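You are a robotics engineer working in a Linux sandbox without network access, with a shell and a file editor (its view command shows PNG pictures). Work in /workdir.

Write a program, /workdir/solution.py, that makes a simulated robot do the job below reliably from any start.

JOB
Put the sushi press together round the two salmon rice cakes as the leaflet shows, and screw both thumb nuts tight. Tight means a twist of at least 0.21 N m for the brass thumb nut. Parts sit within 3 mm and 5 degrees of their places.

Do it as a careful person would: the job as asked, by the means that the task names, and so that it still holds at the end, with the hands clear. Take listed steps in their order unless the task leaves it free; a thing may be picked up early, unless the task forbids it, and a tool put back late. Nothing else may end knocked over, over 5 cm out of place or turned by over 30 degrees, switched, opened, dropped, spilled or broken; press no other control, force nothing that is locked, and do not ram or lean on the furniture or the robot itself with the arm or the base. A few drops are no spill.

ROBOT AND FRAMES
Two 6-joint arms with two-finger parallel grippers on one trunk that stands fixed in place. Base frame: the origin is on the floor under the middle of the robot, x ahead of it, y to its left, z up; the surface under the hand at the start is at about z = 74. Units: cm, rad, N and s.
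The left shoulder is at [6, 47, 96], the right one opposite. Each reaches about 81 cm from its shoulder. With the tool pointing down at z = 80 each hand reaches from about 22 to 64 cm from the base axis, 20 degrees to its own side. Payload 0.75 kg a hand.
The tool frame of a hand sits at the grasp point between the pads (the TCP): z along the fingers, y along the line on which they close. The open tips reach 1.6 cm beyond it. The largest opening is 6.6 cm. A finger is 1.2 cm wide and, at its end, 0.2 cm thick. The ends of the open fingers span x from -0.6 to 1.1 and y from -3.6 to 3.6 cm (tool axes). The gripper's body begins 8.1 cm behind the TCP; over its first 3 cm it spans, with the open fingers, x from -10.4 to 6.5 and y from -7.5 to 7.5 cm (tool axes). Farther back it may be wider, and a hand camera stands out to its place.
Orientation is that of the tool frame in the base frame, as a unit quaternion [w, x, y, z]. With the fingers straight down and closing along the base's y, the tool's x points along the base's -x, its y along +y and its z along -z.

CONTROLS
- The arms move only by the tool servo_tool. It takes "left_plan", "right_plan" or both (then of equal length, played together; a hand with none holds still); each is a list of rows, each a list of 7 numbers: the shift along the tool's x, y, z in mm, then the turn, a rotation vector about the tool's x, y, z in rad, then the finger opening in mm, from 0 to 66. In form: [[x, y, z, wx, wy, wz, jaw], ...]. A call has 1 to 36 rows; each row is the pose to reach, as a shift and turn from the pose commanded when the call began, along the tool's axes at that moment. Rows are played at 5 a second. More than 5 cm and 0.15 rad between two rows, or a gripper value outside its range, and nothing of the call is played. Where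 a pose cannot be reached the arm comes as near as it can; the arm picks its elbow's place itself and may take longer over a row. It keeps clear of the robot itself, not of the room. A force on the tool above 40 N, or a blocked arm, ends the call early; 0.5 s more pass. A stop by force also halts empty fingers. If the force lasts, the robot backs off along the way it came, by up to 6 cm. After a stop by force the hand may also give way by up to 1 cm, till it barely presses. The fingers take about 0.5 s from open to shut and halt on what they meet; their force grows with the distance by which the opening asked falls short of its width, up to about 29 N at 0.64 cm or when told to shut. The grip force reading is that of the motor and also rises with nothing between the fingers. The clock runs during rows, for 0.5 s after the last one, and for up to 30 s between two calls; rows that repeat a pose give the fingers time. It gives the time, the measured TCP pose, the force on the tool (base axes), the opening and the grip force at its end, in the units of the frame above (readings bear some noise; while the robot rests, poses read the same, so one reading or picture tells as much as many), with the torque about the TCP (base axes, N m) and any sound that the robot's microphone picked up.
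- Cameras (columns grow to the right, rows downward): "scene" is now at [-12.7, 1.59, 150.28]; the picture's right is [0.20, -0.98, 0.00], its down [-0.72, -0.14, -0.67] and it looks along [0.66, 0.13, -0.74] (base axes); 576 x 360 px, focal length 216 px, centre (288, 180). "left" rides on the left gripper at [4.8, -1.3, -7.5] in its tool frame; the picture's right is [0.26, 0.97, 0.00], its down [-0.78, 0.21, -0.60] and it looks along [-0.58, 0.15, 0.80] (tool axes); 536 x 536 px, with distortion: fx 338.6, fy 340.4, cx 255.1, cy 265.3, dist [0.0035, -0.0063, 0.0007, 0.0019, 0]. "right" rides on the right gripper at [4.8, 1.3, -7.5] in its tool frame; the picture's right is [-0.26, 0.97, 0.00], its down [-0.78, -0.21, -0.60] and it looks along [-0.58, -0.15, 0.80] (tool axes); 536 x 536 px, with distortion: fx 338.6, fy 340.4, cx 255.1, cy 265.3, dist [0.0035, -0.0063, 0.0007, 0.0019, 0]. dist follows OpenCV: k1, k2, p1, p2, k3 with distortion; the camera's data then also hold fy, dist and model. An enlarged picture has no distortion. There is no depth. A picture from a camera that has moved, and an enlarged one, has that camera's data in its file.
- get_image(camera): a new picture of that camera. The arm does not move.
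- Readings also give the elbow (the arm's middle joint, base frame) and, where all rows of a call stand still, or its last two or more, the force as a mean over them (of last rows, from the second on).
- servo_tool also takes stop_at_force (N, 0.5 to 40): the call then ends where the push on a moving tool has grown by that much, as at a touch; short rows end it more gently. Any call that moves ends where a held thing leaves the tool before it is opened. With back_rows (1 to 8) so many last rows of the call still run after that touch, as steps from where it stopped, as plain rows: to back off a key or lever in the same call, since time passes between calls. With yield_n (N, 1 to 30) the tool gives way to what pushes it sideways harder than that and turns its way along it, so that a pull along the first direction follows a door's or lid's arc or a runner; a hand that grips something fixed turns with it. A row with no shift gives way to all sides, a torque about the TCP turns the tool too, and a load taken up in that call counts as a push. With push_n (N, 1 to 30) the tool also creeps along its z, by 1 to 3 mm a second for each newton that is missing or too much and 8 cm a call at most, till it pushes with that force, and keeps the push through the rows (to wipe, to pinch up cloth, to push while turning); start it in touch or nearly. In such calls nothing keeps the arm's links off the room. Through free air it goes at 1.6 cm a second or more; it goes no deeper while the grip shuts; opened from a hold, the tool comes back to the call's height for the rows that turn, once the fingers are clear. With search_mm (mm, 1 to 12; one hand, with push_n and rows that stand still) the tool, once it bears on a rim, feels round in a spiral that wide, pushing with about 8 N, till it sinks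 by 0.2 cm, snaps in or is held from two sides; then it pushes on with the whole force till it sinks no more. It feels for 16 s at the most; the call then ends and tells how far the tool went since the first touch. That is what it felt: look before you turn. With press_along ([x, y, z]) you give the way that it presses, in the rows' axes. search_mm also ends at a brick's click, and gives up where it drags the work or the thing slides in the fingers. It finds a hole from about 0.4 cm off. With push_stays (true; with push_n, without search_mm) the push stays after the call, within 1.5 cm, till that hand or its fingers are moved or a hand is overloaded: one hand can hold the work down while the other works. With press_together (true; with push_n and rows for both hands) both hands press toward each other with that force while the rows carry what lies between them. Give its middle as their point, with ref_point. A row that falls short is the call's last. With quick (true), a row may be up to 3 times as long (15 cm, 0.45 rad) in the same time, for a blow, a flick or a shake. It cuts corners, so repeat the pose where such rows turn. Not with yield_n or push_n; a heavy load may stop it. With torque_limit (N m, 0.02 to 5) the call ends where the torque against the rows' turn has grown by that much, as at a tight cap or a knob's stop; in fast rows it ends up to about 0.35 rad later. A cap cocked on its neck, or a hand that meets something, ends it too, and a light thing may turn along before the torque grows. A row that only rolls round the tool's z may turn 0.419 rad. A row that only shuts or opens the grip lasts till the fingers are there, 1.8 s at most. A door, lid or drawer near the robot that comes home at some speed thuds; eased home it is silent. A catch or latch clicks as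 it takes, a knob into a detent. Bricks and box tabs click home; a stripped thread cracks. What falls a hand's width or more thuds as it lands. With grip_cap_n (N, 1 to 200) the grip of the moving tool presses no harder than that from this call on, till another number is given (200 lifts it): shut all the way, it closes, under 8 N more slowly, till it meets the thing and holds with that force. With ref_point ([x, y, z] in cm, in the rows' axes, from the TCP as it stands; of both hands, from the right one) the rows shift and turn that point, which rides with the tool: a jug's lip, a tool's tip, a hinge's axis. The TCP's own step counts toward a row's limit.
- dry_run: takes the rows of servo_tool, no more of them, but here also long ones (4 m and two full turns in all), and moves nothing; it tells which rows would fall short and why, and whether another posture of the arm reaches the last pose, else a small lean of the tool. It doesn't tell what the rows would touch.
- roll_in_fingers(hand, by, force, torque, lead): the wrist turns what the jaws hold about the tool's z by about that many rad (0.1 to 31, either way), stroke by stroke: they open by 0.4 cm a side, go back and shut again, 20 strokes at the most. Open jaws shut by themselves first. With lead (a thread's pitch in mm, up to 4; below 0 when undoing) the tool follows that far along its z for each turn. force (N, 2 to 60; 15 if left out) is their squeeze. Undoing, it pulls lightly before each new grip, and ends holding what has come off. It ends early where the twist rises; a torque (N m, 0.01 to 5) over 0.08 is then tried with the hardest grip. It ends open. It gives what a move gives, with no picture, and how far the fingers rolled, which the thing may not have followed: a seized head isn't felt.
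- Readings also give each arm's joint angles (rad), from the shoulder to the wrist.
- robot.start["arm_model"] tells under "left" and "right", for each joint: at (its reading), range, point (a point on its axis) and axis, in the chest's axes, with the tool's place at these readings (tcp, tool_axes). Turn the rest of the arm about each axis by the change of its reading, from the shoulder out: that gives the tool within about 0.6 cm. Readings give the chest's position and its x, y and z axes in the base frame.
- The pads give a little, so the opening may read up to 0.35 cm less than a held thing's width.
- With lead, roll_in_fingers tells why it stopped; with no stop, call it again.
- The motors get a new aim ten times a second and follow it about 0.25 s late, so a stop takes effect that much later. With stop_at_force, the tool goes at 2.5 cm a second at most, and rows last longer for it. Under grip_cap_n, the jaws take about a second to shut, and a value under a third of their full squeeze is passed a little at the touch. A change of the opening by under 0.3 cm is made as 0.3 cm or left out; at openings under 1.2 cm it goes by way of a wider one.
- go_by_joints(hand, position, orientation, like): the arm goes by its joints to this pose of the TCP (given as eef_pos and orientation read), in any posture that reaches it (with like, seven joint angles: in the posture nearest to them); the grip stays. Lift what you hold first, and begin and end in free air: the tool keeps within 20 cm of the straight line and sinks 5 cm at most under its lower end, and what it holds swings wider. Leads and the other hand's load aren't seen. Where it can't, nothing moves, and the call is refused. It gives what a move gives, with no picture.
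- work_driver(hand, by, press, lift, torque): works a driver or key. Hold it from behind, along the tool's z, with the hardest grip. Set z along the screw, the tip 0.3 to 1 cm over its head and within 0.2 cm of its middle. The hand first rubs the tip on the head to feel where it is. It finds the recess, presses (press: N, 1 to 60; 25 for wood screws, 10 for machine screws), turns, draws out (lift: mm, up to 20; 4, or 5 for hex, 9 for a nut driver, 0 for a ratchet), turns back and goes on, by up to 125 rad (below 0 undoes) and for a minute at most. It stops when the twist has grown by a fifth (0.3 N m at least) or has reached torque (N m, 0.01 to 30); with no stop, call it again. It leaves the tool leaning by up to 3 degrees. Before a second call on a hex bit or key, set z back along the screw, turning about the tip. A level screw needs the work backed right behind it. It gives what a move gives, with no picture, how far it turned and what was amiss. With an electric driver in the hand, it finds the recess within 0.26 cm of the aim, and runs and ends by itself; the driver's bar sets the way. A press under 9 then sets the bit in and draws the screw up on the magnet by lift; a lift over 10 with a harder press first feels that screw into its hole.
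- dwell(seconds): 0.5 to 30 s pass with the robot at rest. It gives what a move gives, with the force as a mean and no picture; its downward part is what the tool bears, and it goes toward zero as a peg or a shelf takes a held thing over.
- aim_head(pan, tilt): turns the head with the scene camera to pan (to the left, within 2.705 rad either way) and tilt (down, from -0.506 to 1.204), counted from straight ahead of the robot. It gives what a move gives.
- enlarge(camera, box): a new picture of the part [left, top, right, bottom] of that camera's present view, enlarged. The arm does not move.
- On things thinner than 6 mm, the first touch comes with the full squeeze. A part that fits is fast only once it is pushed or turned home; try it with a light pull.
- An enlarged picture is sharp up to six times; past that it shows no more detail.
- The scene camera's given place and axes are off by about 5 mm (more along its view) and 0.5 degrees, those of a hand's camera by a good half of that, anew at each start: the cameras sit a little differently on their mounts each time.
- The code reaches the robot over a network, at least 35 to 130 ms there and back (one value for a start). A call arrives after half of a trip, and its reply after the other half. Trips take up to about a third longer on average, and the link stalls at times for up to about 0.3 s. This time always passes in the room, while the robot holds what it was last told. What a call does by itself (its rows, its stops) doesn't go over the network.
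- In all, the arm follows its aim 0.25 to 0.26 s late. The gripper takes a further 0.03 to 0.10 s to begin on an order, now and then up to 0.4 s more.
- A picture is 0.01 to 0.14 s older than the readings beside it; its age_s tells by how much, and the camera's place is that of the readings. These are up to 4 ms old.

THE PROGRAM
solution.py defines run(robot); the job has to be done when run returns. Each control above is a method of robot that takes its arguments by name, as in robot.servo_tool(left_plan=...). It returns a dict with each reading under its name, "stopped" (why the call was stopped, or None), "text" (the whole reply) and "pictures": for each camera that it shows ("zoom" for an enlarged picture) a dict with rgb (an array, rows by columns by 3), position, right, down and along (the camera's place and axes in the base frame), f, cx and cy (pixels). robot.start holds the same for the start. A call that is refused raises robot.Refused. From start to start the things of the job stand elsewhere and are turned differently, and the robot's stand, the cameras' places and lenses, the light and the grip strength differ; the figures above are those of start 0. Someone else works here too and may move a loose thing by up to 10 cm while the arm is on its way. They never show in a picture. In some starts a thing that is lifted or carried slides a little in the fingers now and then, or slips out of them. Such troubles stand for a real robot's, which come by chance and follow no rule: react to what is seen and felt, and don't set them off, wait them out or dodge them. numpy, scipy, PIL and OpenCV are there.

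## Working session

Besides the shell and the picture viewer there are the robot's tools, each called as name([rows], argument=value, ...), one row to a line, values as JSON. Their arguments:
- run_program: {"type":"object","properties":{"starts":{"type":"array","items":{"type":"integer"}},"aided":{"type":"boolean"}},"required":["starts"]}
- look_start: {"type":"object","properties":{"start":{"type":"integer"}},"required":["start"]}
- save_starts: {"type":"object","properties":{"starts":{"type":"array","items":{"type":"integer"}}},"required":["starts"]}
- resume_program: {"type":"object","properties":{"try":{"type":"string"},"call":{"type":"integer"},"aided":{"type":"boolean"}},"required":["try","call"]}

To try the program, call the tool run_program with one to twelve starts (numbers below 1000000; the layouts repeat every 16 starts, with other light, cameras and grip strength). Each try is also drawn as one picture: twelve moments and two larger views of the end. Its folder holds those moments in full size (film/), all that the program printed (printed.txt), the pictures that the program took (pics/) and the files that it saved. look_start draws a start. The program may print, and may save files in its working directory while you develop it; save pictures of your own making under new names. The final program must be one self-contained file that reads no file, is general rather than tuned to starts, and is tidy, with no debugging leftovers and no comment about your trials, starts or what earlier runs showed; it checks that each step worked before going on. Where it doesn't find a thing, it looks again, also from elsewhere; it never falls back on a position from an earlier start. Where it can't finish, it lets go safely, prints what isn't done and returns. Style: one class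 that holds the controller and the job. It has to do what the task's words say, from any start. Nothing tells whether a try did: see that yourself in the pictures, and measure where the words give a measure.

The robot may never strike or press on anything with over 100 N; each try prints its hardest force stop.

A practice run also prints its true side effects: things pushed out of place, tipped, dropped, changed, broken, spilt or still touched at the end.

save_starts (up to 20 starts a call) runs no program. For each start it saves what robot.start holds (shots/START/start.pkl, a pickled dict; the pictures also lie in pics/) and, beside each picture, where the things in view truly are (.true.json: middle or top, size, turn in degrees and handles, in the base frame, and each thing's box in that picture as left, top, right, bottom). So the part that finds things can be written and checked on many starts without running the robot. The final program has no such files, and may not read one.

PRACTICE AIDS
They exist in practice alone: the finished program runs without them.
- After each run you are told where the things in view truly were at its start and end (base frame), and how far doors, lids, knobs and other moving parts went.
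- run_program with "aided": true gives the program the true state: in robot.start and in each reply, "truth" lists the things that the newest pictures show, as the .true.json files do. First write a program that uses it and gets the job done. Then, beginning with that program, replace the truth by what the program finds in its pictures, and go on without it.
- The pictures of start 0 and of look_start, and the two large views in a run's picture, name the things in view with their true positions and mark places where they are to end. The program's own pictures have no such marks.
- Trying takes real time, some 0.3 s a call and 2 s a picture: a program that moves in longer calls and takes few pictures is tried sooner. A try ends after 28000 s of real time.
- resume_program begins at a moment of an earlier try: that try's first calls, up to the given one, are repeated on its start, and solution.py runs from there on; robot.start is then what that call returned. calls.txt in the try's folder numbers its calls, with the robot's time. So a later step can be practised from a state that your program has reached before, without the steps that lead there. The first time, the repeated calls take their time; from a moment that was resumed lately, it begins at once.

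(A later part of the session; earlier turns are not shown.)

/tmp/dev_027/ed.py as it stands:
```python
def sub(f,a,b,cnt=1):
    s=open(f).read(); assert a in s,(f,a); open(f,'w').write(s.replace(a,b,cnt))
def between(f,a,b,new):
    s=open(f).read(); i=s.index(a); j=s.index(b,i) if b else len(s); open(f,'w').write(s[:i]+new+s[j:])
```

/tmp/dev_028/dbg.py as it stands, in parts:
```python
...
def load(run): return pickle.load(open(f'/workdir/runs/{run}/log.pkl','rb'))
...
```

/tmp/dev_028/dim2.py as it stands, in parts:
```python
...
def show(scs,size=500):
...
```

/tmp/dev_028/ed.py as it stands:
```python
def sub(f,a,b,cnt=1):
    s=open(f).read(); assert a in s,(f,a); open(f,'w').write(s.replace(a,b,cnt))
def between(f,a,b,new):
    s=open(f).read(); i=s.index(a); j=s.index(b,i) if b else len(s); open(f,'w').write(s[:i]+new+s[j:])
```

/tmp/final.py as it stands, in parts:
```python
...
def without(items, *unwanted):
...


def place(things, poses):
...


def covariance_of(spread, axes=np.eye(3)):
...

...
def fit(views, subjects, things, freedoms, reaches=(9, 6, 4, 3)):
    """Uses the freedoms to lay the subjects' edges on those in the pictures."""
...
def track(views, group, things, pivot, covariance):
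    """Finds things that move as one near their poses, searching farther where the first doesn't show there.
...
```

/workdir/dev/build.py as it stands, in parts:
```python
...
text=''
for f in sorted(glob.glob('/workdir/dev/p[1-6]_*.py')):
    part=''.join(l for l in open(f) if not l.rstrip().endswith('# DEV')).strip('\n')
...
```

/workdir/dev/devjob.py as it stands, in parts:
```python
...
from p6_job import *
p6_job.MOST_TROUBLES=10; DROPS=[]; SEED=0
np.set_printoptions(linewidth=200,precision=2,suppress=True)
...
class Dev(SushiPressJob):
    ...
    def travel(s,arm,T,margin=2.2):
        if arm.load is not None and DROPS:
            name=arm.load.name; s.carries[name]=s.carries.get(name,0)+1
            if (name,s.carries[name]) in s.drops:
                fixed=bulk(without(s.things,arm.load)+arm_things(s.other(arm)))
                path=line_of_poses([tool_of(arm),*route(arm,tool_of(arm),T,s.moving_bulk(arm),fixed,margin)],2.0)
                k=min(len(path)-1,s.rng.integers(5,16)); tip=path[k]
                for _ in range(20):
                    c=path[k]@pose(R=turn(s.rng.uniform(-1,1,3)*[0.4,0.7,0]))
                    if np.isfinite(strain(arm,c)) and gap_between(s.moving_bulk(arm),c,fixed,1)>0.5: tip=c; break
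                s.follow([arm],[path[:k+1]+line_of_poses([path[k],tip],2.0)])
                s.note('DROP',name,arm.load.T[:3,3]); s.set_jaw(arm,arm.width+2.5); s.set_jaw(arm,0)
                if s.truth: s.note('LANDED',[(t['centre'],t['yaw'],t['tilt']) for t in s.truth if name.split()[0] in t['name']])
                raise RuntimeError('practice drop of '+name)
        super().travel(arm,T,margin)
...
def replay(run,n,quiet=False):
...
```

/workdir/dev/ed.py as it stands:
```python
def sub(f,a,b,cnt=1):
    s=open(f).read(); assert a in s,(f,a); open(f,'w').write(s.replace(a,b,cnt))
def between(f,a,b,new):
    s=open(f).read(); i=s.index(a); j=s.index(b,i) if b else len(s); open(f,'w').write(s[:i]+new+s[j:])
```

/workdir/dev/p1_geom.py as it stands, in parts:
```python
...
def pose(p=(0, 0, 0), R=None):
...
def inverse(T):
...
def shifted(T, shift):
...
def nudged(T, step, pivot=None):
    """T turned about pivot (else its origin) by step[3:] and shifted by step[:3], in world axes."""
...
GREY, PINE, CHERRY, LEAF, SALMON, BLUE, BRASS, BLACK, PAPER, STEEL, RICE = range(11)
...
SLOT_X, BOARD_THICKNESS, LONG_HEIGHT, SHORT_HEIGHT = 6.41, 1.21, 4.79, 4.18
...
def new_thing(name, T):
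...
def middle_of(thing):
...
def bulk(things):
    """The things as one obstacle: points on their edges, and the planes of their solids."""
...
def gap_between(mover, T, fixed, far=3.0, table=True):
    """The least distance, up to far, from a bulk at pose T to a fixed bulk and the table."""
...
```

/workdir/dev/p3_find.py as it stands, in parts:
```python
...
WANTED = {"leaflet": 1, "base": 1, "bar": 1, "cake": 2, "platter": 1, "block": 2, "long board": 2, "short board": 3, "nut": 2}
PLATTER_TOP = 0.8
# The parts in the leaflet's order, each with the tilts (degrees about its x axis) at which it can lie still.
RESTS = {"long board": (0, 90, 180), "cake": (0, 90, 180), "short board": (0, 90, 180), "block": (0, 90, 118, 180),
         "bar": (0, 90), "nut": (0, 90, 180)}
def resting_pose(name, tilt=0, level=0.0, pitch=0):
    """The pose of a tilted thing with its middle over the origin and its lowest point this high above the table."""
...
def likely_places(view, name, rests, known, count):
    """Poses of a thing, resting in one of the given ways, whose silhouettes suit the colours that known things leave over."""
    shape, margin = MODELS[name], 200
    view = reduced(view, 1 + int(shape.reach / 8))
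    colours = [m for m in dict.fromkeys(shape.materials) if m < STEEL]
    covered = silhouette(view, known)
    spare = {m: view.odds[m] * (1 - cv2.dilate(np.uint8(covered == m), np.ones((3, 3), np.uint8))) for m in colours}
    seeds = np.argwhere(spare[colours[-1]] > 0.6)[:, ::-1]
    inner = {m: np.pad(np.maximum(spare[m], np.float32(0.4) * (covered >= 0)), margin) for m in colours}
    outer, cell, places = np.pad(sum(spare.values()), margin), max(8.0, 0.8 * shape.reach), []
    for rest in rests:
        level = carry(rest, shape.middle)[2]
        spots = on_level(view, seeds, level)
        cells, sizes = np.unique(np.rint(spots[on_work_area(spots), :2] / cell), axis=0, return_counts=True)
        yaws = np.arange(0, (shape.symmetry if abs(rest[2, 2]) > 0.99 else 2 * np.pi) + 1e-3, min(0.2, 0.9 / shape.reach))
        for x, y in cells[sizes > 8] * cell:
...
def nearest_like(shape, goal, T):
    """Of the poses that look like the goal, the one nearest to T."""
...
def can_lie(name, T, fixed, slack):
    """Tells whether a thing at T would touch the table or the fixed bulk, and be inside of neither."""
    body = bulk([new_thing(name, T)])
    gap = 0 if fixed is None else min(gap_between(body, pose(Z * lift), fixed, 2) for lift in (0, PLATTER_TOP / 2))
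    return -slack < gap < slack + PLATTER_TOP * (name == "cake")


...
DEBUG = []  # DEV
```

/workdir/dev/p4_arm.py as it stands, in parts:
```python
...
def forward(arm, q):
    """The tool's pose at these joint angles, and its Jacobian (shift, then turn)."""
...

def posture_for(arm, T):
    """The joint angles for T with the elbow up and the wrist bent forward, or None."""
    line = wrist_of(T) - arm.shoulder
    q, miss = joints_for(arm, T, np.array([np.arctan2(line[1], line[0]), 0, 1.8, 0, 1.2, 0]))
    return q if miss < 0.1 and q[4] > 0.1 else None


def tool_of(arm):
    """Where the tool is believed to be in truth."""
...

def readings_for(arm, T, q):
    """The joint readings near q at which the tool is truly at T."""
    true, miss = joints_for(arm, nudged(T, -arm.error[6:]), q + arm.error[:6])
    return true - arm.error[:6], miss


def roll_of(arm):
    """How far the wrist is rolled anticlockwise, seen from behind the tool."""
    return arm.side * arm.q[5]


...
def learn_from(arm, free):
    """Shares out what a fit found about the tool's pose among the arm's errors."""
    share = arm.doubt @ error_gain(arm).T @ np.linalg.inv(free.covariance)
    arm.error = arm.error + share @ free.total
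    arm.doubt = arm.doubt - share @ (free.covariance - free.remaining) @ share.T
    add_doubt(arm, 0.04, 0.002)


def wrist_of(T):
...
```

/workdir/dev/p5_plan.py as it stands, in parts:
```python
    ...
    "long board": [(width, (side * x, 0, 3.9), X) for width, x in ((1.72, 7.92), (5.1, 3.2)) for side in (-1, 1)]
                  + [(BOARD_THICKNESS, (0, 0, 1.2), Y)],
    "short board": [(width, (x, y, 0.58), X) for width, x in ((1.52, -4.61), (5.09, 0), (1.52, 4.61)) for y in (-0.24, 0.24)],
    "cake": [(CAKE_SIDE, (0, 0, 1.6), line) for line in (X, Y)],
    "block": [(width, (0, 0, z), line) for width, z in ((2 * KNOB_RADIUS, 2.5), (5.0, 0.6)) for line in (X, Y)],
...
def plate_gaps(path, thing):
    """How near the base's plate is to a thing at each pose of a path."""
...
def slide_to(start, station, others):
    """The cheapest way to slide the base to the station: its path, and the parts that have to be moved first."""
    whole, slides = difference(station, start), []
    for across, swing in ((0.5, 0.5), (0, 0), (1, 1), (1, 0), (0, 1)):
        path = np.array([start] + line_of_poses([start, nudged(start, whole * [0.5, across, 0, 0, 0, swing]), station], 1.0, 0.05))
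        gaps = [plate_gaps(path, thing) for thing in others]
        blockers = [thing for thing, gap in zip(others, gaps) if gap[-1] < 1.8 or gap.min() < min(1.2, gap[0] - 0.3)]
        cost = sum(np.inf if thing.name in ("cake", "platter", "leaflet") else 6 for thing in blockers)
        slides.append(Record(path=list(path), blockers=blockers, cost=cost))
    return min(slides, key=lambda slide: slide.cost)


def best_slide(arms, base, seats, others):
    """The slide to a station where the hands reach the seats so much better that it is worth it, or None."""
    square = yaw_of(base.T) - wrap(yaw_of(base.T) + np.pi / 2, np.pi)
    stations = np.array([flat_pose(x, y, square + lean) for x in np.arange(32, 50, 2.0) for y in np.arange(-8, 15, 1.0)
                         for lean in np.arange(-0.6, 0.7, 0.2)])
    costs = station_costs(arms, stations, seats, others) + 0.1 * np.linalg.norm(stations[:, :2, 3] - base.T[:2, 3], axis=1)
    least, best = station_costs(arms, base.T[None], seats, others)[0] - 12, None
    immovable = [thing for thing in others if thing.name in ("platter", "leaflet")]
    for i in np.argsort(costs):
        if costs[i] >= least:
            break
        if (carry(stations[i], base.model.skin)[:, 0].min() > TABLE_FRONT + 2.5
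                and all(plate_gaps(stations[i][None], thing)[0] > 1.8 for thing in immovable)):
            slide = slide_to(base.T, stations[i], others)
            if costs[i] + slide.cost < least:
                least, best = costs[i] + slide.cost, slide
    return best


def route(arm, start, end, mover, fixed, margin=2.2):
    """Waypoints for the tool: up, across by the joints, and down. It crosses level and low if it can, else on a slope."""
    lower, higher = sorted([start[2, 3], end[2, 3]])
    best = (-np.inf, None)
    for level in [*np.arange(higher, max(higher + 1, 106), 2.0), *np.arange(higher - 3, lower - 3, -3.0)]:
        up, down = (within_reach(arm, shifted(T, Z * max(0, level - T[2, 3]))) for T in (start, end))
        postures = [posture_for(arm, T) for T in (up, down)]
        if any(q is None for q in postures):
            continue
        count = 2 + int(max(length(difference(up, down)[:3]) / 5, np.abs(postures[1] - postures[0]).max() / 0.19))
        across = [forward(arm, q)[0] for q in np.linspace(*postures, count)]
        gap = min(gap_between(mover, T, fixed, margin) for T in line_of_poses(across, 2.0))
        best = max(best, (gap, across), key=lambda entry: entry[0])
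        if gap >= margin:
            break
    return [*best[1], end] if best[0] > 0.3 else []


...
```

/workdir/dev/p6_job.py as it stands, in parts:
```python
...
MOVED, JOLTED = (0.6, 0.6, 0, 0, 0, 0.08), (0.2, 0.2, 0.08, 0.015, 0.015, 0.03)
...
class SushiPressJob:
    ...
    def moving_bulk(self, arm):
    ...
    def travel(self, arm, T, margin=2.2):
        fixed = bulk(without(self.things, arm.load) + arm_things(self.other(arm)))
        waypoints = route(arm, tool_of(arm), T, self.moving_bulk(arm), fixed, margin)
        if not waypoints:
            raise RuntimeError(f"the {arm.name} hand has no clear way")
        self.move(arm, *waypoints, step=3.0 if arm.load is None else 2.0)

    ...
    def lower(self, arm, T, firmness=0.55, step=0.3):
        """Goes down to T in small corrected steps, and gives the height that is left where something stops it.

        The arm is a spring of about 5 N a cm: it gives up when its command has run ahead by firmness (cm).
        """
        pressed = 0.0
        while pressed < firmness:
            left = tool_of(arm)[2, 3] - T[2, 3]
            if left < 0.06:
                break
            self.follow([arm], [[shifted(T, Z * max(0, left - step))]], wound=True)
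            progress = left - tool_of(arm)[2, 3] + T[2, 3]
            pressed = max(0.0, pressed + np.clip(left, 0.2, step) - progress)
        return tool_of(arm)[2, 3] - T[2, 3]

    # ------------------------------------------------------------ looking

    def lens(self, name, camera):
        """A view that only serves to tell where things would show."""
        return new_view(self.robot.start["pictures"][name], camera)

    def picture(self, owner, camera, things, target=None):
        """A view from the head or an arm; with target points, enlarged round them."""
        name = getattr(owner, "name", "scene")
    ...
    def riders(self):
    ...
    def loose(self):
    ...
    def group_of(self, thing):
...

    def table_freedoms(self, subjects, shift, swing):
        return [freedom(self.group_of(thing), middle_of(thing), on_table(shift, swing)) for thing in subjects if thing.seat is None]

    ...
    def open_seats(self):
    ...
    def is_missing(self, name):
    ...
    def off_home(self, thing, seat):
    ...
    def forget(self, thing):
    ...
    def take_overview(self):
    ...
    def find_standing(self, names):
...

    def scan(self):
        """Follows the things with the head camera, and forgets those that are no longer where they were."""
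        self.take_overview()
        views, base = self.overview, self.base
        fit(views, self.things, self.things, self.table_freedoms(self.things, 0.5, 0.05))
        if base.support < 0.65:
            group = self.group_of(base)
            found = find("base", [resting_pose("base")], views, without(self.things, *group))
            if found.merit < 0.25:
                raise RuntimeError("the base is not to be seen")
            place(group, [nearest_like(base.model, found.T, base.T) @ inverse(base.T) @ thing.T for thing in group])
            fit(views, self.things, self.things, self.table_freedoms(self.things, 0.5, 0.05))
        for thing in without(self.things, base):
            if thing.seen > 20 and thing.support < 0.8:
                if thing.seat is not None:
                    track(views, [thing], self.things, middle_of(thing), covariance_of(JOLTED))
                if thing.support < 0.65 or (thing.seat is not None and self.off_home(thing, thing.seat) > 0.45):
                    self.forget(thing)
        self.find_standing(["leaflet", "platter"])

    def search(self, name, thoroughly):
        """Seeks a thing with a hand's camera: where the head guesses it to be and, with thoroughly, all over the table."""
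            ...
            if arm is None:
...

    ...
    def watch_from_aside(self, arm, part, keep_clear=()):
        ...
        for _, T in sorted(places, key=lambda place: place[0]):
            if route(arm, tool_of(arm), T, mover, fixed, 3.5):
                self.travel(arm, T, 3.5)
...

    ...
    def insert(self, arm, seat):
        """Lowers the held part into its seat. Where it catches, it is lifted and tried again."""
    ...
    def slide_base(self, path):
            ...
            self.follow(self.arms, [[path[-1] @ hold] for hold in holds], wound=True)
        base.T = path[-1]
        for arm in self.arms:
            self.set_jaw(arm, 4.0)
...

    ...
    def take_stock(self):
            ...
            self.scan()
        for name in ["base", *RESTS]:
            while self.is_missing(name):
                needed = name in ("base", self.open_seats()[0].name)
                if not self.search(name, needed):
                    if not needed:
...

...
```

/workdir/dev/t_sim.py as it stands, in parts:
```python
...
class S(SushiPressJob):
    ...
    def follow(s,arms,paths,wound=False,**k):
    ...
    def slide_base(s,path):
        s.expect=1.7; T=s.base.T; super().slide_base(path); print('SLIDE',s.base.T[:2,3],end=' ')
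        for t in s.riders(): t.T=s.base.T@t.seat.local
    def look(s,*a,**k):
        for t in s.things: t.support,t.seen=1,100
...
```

```bash
cd /workdir; cp -r dev /tmp/dev_030; cat > /tmp/e.py <<'E'
from ed import *
d='/workdir/dev/'
f=d+'p3_find.py'
sub(f,"seeds = np.argwhere(spare[colours[-1]] > 0.6)","seeds = np.argwhere(spare[CHERRY if CHERRY in colours else colours[0]] > 0.6)")
sub(f,"""    body = bulk([new_thing(name, T)])
    gap = 0 if fixed is None else min(gap_between(body, pose(Z * lift), fixed, 2) for lift in (0, PLATTER_TOP / 2))
""","""    body, lifts = bulk([new_thing(name, T)]), (0, PLATTER_TOP / 2 * (name != "platter"))
    gap = 0 if fixed is None else min(gap_between(body, pose(Z * lift), fixed, 2) for lift in lifts)
""")
f=d+'p4_arm.py'
between(f,"def posture_for(","def readings_for(",'''def tool_of(arm, q=None):
    """Where the tool is believed to be in truth, now or at the joint readings q."""
    return nudged(forward(arm, (arm.q if q is None else q) + arm.error[:6])[0], arm.error[6:])


''')
sub(f,"def roll_of(arm):",'''def posture_for(arm, T, near=None):
    """The joint readings for T with the elbow up and the wrist bent forward, or None."""
    line = wrist_of(T) - arm.shoulder
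    guesses = [np.array([np.arctan2(line[1], line[0]), 0, 1.8, 0, 1.2, roll]) for roll in (0, 2, -2)]
    solutions = (readings_for(arm, T, guess) for guess in (guesses if near is None else [near]))
    return next((q for q, miss in solutions if miss < 0.1 and q[4] > 0.1), None)


def roll_of(arm):''')
sub(f,"""    arm.doubt = arm.doubt - share""","""    arm.shoulder = arm.points[1] + arm.error[6:9]
    arm.doubt = arm.doubt - share""")
f=d+'p5_plan.py'
sub(f,"def route(arm, start, end, mover, fixed, margin=2.2):","def route(arm, end, mover, fixed, margin):")
sub(f,"""    lower, higher = sorted([start[2, 3], end[2, 3]])
    best = (-np.inf, None)
""","""    start, best = tool_of(arm), (-np.inf, None)
    lower, higher = sorted([start[2, 3], end[2, 3]])
""")
sub(f,"postures = [posture_for(arm, T) for T in (up, down)]","postures = [posture_for(arm, up, arm.q), posture_for(arm, down)]")
sub(f,"across = [forward(arm, q)[0] for q in np.linspace(*postures, count)]","across = [tool_of(arm, q) for q in np.linspace(*postures, count)]")
sub(f,"""                  + [(BOARD_THICKNESS, (0, 0, 1.2), Y)],
    "short board": [(width, (x, y, 0.58), X) for width, x in ((1.52, -4.61), (5.09, 0), (1.52, 4.61)) for y in (-0.24, 0.24)],
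""","""                  + [(BOARD_THICKNESS, (0, 0, 1.2), Y)] + [(LONG_HEIGHT, (x, 0, LONG_HEIGHT / 2), Z) for x in (-3.2, 3.2)],
    "short board": [(width, (x, y, 0.58), X) for width, x in ((1.52, -4.61), (5.09, 0), (1.52, 4.61)) for y in (-0.24, 0.24)]
                   + [(SHORT_HEIGHT, (x, y, SHORT_HEIGHT / 2), Z) for x in (-4.61, 0, 4.61) for y in (-0.24, 0.24)],
""")
f=d+'p6_job.py'
sub(f,"route(arm, tool_of(arm), T, self.moving_bulk(arm), fixed, margin)","route(arm, T, self.moving_bulk(arm), fixed, margin)")
sub(f,"route(arm, tool_of(arm), T, mover, fixed, 3.5)","route(arm, T, mover, fixed, 3.5)")
sub(d+'devjob.py',"route(arm,tool_of(arm),T,","route(arm,T,")
between(f,"        The arm is a spring of about 5 N","    # ------------------------------------------------------------ looking",'''        The arm is a spring: it gives up, and stops pressing, when its command has run ahead by firmness (cm).
        """
        pressed = 0.0
        while (left := tool_of(arm)[2, 3] - T[2, 3]) > 0.06:
            if pressed >= firmness:
                self.follow([arm], [[tool_of(arm)]])
                break
            self.follow([arm], [[shifted(T, Z * max(0, left - step))]], wound=True)
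            progress = left - tool_of(arm)[2, 3] + T[2, 3]
            pressed = max(0.0, pressed + np.clip(left, 0.2, step) - progress)
        return left

''')
sub(f,'''    def table_freedoms(self''','''    def put_base_at(self, T):
        group = self.group_of(self.base)
        place(group, [T @ inverse(self.base.T) @ thing.T for thing in group])

    def table_freedoms(self''')
sub(f,"        base.T = path[-1]\n","        self.put_base_at(path[-1])\n")
between(f,"    def scan(self):","    def search(self",'''    def find_base_again(self):
        """Tries the base, with what rides on it, where it was and wherever else its colours show."""
        base, views, tried = self.base, self.overview, []
        places = likely_places(views[0], "base", [resting_pose("base")], without(self.things, *self.group_of(base)), 3)
        for T in [base.T] + [nearest_like(base.model, T, base.T) for T in places]:
            self.put_base_at(T)
            fit(views, [base], self.things, self.table_freedoms([base], 1.0, 0.2), (11, 8, 5, 3))
            tried.append((base.support, base.T))
        support, T = max(tried, key=lambda entry: entry[0])
        self.put_base_at(T)
        if support < 0.4:
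            self.things = self.loose()
            raise RuntimeError("the base is not to be seen")

    def scan(self):
        """Follows the things with the head camera, and forgets the parts that are no longer where they were."""
        self.take_overview()
        views = self.overview
        fit(views, self.things, self.things, self.table_freedoms(self.things, 0.5, 0.05))
        if self.base.support < 0.7:
            self.find_base_again()
            fit(views, self.things, self.things, self.table_freedoms(self.things, 0.5, 0.05))
        doubtful = [thing for thing in without(self.things, self.base) if thing.seen > 20 and thing.support < 0.8]
        for thing in doubtful:
            if thing.seat is not None:
                track(views, [thing], self.things, middle_of(thing), covariance_of(JOLTED))
            if thing.support < 0.65 or (thing.seat is not None and self.off_home(thing, thing.seat) > 0.45):
                self.forget(thing)
        self.find_standing(BYSTANDERS)
        self.things += [thing for thing in doubtful if thing.name in BYSTANDERS and self.is_missing(thing.name)]

''')
sub(d+'p3_find.py',"PLATTER_TOP = 0.8\n",'BYSTANDERS = ("leaflet", "platter")\nPLATTER_TOP = 0.8\n')
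sub(d+'p5_plan.py','thing.name in ("cake", "platter", "leaflet")','thing.name in ("cake", *BYSTANDERS)')
sub(d+'p5_plan.py','thing.name in ("platter", "leaflet")','thing.name in BYSTANDERS')
sub(f,'''        for name in ["base", *RESTS]:
            while self.is_missing(name):
                needed = name in ("base", self.open_seats()[0].name)
''','''        for name in ["base", "platter", *RESTS]:
            while self.is_missing(name):
                needed = name == "base" or name in [seat.name for seat in self.open_seats()[:1]]
''')
sub(d+'t_sim.py',"""        for t in s.riders(): t.T=s.base.T@t.seat.local
""","")
E
dev/py /tmp/e.py; cat > /tmp/a.py <<'E'
import devjob,sys
from devjob import *
for run,n in (('029_start41',219),('029_start40',449),('029_start40',418),('029_start34',162)):
    t0=time.time()
    try: j=replay(run,n)
    except RuntimeError as e: print(e, p3_find.DEBUG); p3_find.DEBUG.clear(); continue
    print(time.time()-t0,[(t.name,middle_of(t).round(1),round(t.support,2)) for t in j.things if t.name in('base','platter')])
E
dev/py /tmp/a.py 2>&1 | cut -c1-400
```

```text
[219 t=0 w=2] scan 14 ba0.63 sh0.84 [('platter', [(0.95, 0), (0.95, 0), (0.95, 0), (0.95, 0)])]
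1.7991604804992676 [('base', array([31.9,  0.9, 80.3]), np.float64(0.63)), ('platter', array([ 41.9, -23.3,  74.4]), np.float64(1.0))]
[449 t=0 w=2] scan 10 ba0.58 [('platter', [(0.37, 0)])]
2.1314828395843506 [('base', array([33.8,  3.8, 80.3]), np.float64(0.58))]
[418 t=0 w=1] scan 15 sh0.85 [('platter', [(0.96, 0), (0.96, 0), (0.96, 0)])]
0.5492429733276367 [('base', array([45.8,  1.8, 80.3]), np.float64(0.98)), ('platter', array([ 36. , -10.7,  74.4]), np.float64(0.99))]
[162 t=0 w=2] scan 14  [('leaflet', [(0.37, 0), (0.2, 0), (0.2, 0), (0.18, 0)]), ('platter', [(0.94, 0), (0.94, 0), (0.94, 0), (0.25, 0)])]
1.6393625736236572 [('base', array([32.2,  4.1, 80.3]), np.float64(0.97)), ('platter', array([ 40.1, -18.9,  74.4]), np.float64(1.0))]
```

```bash
cd /workdir; (dev/py dev/t_sim.py 0 1 2 3 4 5 6 7 > /tmp/s1.txt 2>&1 &) ; dev/py dev/t_sim.py 8 9 10 11 12 13 14 15 > /tmp/s2.txt 2>&1; sleep 20; cat /tmp/s1.txt /tmp/s2.txt | grep -v "^$" | cut -c1-620; cat dev/t_fallen.py
```

```text
 0 [bar l c=1.7 0->0 w3.0+1.8 tool 6->6] SLIDE [32.  1.] lon l 0.6+1.8; lon l 0.7+1.8; cak r 1.6+1.8; cak r 1.0+1.8; sho l 0.5+1.8; sho l 2.2+1.8; sho l 0.7+1.8; blo r 0.7+1.8; blo r 0.9+1.8; bar l 0.1+1.8; [nut r c=1.5 0->0 w2.9+1.8 tool 23->23] nut r 0.0+1.8; [nut r c=3.6 0->0 w2.9+1.8 tool 29->29] nut l 1.8+1.8; The press is together, and both nuts are tight.
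rows 2491 jump 0.15 time 21.4
 1 [bar l c=1.6 0->0 w3.0+1.8 tool 6->6] SLIDE [34.  6.] lon l 0.0+1.8; lon l 0.1+1.8; cak r 4.7+1.8; cak r 2.0+1.8; sho l 0.2+1.8; sho l 1.2+1.8; sho l 0.4+1.8; blo r 1.5+1.8; blo r 0.7+1.8; bar l 0.0+1.8; [nut r c=3.4 0->0 w2.9+1.8 tool 29->29] nut r 0.2+1.8; [nut r c=8.5 0->0 w2.9+1.8 tool 34->34] nut l 1.7+1.8; The press is together, and both nuts are tight.
rows 2436 jump 0.18 time 17.9
 2 [bar l c=2.0 0->0 w3.0+1.8 tool 11->11] SLIDE [32.  4.] lon l 0.2+1.8; lon l 0.3+1.8; cak r 3.7+1.8; cak r 1.3+1.8; sho l 0.9+1.8; sho l 1.0+1.8; sho l 2.8+1.8; blo r 1.1+1.8; blo r 0.2+1.8; bar l 0.0+1.8; [nut r c=0.6 0->0 w2.9+1.8 tool 17->17] nut r 0.0+1.8; [nut r c=3.8 0->0 w2.9+1.8 tool 29->29] nut l 1.8+1.8; The press is together, and both nuts are tight.
rows 2481 jump 0.18 time 17.0
 3 [bar l c=2.2 0->0 w3.0+1.8 tool 11->11] SLIDE [32.  2.] lon l 0.2+1.8; lon l 0.7+1.8; cak r 2.3+1.8; cak r 1.1+1.8; sho l 0.3+1.8; sho l 1.7+1.8; sho l 2.3+1.8; blo r 0.9+1.8; blo r 0.1+1.8; bar l 0.1+1.8; [nut r c=1.3 0->0 w2.9+1.8 tool 23->23] nut r 0.1+1.8; [nut r c=3.7 0->0 w2.9+1.8 tool 29->29] nut l 1.8+1.8; The press is together, and both nuts are tight.
rows 2485 jump 0.16 time 16.3
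 4 [bar l c=1.4 0->0 w3.0+1.8 tool 0->0] SLIDE [32.  1.] lon l 0.3+1.8; lon l 0.2+1.8; cak r 1.6+1.8; cak r 1.0+1.8; sho l 0.5+1.8; sho l 2.3+1.8; sho l 1.8+1.8; blo r 0.6+1.8; blo r 0.9+1.8; bar l 0.1+1.8; [nut r c=1.8 0->0 w2.9+1.8 tool 23->23] nut r 0.0+1.8; [nut r c=4.2 0->0 w2.9+1.8 tool 34->34] nut l 0.3+1.8; The press is together, and both nuts are tight.
rows 2485 jump 0.15 time 17.8
 5 [bar l c=1.4 0->0 w3.0+1.8 tool 0->0] SLIDE [32.  1.] lon l 0.8+1.8; lon l 0.5+1.8; cak r 1.6+1.8; cak r 1.0+1.8; sho l 0.9+1.8; sho l 2.7+1.8; sho l 2.7+1.8; blo r 0.6+1.8; blo r 1.0+1.8; bar l 0.2+1.8; [nut r c=1.8 0->0 w2.9+1.8 tool 29->29] nut r 0.1+1.8; [nut r c=4.2 0->0 w2.9+1.8 tool 34->34] nut l 0.3+1.8; The press is together, and both nuts are tight.
rows 2495 jump 0.17 time 19.1
 6 [bar l c=1.4 0->0 w3.0+1.8 tool 6->6] SLIDE [32.  6.] lon l 0.1+1.8; lon l 0.2+1.8; cak r 7.8+1.8; cak r 2.0+1.8; sho l 0.7+1.8; sho l 1.1+1.8; sho l 1.4+1.8; blo r 1.4+1.8; blo r 0.4+1.8; bar l 0.0+1.8; [nut r c=0.5 0->0 w2.9+1.8 tool 17->17] nut r 0.1+1.8; [nut r c=3.6 0->0 w2.9+1.8 tool 29->29] nut l 1.8+1.8; The press is together, and both nuts are tight.
rows 2457 jump 0.19 time 17.8
 7 [bar l c=1.6 0->0 w3.0+1.8 tool 6->6] SLIDE [32.  4.] lon l 0.3+1.8; lon l 0.6+1.8; cak r 3.9+1.8; cak r 1.4+1.8; sho l 0.2+1.8; sho l 1.6+1.8; sho l 5.1+1.8; blo r 1.1+1.8; blo r 0.4+1.8; bar l 0.0+1.8; [nut r c=1.3 0->0 w2.9+1.8 tool 23->23] nut r 0.1+1.8; [nut r c=3.9 0->0 w2.9+1.8 tool 34->34] nut l 0.3+1.8; The press is together, and both nuts are tight.
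rows 2490 jump 0.18 time 17.6
 8 [bar l c=2.0 0->0 w3.0+1.8 tool 11->11] SLIDE [42.  7.] lon l 0.1+1.8; lon l 0.4+1.8; cak l 2.8+1.8; cak r 5.0+1.8; SLIDE [32. 14.] sho l 0.6+1.8; sho l 0.9+1.8; sho l 1.5+1.8; blo r 5.8+1.8; blo r 2.5+1.8; bar l 0.0+1.8; [nut r c=3.3 0->0 w2.9+1.8 tool 34->34] nut l 0.3+1.8; [nut r c=5.2 0->0 w2.9+1.8 tool 40->40] nut l 0.3+1.8; The press is together, and both nuts are tight.
rows 2645 jump 0.14 time 21.8
 9 [bar l c=1.5 0->0 w3.0+1.8 tool 6->6] SLIDE [32.  1.] lon l 0.3+1.8; lon l 0.2+1.8; cak r 1.6+1.8; cak r 1.0+1.8; sho l 0.3+1.8; sho l 2.4+1.8; sho l 3.1+1.8; blo r 0.6+1.8; blo r 0.1+1.8; bar l 0.1+1.8; [nut r c=1.9 0->0 w2.9+1.8 tool 29->29] nut r 0.1+1.8; [nut r c=5.1 0->0 w2.9+1.8 tool 34->34] nut l 0.3+1.8; The press is together, and both nuts are tight.
rows 2459 jump 0.18 time 18.3
 10 [bar l c=1.4 0->0 w3.0+1.8 tool 0->0] SLIDE [32.  4.] lon l 0.4+1.8; lon l 0.6+1.8; cak r 4.3+1.8; cak r 1.3+1.8; sho l 0.3+1.8; sho l 1.0+1.8; sho l 1.9+1.8; blo r 1.2+1.8; blo r 0.2+1.8; bar l 0.0+1.8; [nut r c=2.7 0->0 w2.9+1.8 tool 29->29] nut r 0.1+1.8; [nut r c=5.9 0->0 w2.9+1.8 tool 40->40] nut l 0.3+1.8; The press is together, and both nuts are tight.
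rows 2451 jump 0.16 time 16.4
 11 [bar l c=1.6 0->0 w3.0+1.8 tool 6->6] SLIDE [32.  1.] lon l 0.2+1.8; lon l 0.8+1.8; cak r 1.6+1.8; cak r 1.0+1.8; sho l 0.4+1.8; sho l 2.2+1.8; sho l 1.0+1.8; blo r 0.6+1.8; blo r 0.4+1.8; bar l 0.1+1.8; [nut r c=2.3 0->0 w2.9+1.8 tool 29->29] nut r 0.1+1.8; [nut r c=5.2 0->0 w2.9+1.8 tool 34->34] nut l 0.3+1.8; The press is together, and both nuts are tight.
rows 2501 jump 0.19 time 17.1
 12 [bar l c=1.6 0->0 w3.0+1.8 tool 6->6] SLIDE [32.  5.] lon l 0.3+1.8; lon l 0.4+1.8; cak r 5.2+1.8; cak r 1.6+1.8; sho l 0.5+1.8; sho l 0.9+1.8; sho l 1.8+1.8; blo r 1.2+1.8; blo r 0.4+1.8; bar l 0.0+1.8; [nut r c=1.1 0->0 w2.9+1.8 tool 23->23] nut r 0.1+1.8; [nut r c=4.8 0->0 w2.9+1.8 tool 34->34] nut l 0.3+1.8; The press is together, and both nuts are tight.
rows 2487 jump 0.18 time 16.1
 13 [bar l c=1.5 0->0 w3.0+1.8 tool 0->0] SLIDE [32.  1.] lon l 0.2+1.8; lon l 0.1+1.8; cak r 1.7+1.8; cak r 1.0+1.8; sho l 0.3+1.8; sho l 2.2+1.8; sho l 0.9+1.8; blo r 0.6+1.8; blo r 0.3+1.8; bar l 0.1+1.8; [nut r c=0.9 0->0 w2.9+1.8 tool 23->23] nut r 0.1+1.8; [nut r c=4.1 0->0 w2.9+1.8 tool 34->34] nut l 0.3+1.8; The press is together, and both nuts are tight.
rows 2469 jump 0.15 time 18.3
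 14 [bar r c=2.0 0->0 w3.0+1.8 tool 11->11] SLIDE [32. -0.] lon l 0.4+1.8; lon l 0.5+1.8; cak r 1.1+1.8; cak r 1.0+1.8; sho l 0.4+1.8; sho l 2.8+1.8; sho l 1.0+1.8; blo r 0.5+1.8; blo r 0.4+1.8; bar r 0.2+1.8; [nut r c=1.0 0->0 w2.9+1.8 tool 23->23] nut r 0.1+1.8; [nut r c=3.7 0->0 w2.9+1.8 tool 29->29] nut l 1.8+1.8; The press is together, and both nuts are tight.
rows 2466 jump 0.15 time 19.3
 15 [bar r c=2.4 0->0 w3.0+1.8 tool 17->17] SLIDE [32.  1.] lon l 0.4+1.8; lon l 0.7+1.8; cak r 1.6+1.8; cak r 1.0+1.8; sho l 0.3+1.8; sho l 2.2+1.8; sho l 3.2+1.8; blo r 0.6+1.8; blo r 0.7+1.8; bar r 0.2+1.8; [nut r c=1.0 0->0 w2.9+1.8 tool 23->23] nut r 0.1+1.8; [nut r c=3.8 0->0 w2.9+1.8 tool 34->34] nut l 0.3+1.8; The press is together, and both nuts are tight.
rows 2490 jump 0.16 time 19.0
from t_sim import *
l=int(sys.argv[1])
rng=np.random.default_rng(l)
for name,done in [x for x in (('long board',0),('short board',4),('cake',2),('block',7),('bar',9),('nut',10)) if x[0][:2] in sys.argv[2]]:
  for tilt in RESTS[name][1:]:
    j=new(l); t0=time.time()
    bar=[t for t in j.things if t.name=='bar'][0]; bar.T=flat_pose(46,54,0)
    j.base.T=flat_pose(32,2,-np.pi/2)
    for s in SEATS[:done]:
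        t=[t for t in j.loose() if t.name==s.name][0]; t.seat=s; t.T=j.base.T@s.local; t.tight=s.name=='nut'
    t=[t for t in j.loose() if t.name==name][0]
    for _ in range(200):
        T=flat_pose(*(t.T[:2,3]+rng.normal(0,5,2)),rng.uniform(0,6.3),0)@resting_pose(name,tilt)
        if gap_between(bulk([new_thing(name,T)]),np.eye(4),bulk(without(j.things,t)),2,False)>0.5: break
    t.T=T; print(f'\n{name} {tilt} at',T[:2,3],end=' ')
    for _ in range(8):
        if t.seat is None and not j.attempt(j.next_step): j.clear_hands(); j.troubles+=1
        if j.troubles>1: break
    print('OK' if t.seat else 'FAIL',f'{time.time()-t0:.0f}s',end='',flush=True)
```

```bash
cd /workdir; cat > /tmp/e.py <<'E'
from ed import *
f='/workdir/dev/devjob.py'
sub(f,"DROPS=[]; SEED=0","DROPS=[]; SEED=0; LATE=False")
sub(f,"if arm.load is not None and DROPS:","if arm.load is not None and DROPS and (not LATE or plate_gaps(s.base.T[None],new_thing(arm.load.name,T@arm.hold))[0]<0):")
sub(f,"k=min(len(path)-1,s.rng.integers(5,16)); tip=path[k]","k=max(1,len(path)-s.rng.integers(1,9)) if LATE else min(len(path)-1,s.rng.integers(5,16)); tip=path[k]")
sub(f,"for _ in range(20):\n                    c=path","for _ in range(0 if LATE else 20):\n                    c=path")
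E
dev/py /tmp/e.py; cat > solution.py <<'E'
import sys; sys.path.insert(0,'/workdir/dev')
import devjob
devjob.LATE=True
devjob.DROPS=[[('long board',2),('cake',2),('short board',3)],[('block',2),('bar',1),('nut',2)]]
from devjob import run
E
```

```text
(no output)
```

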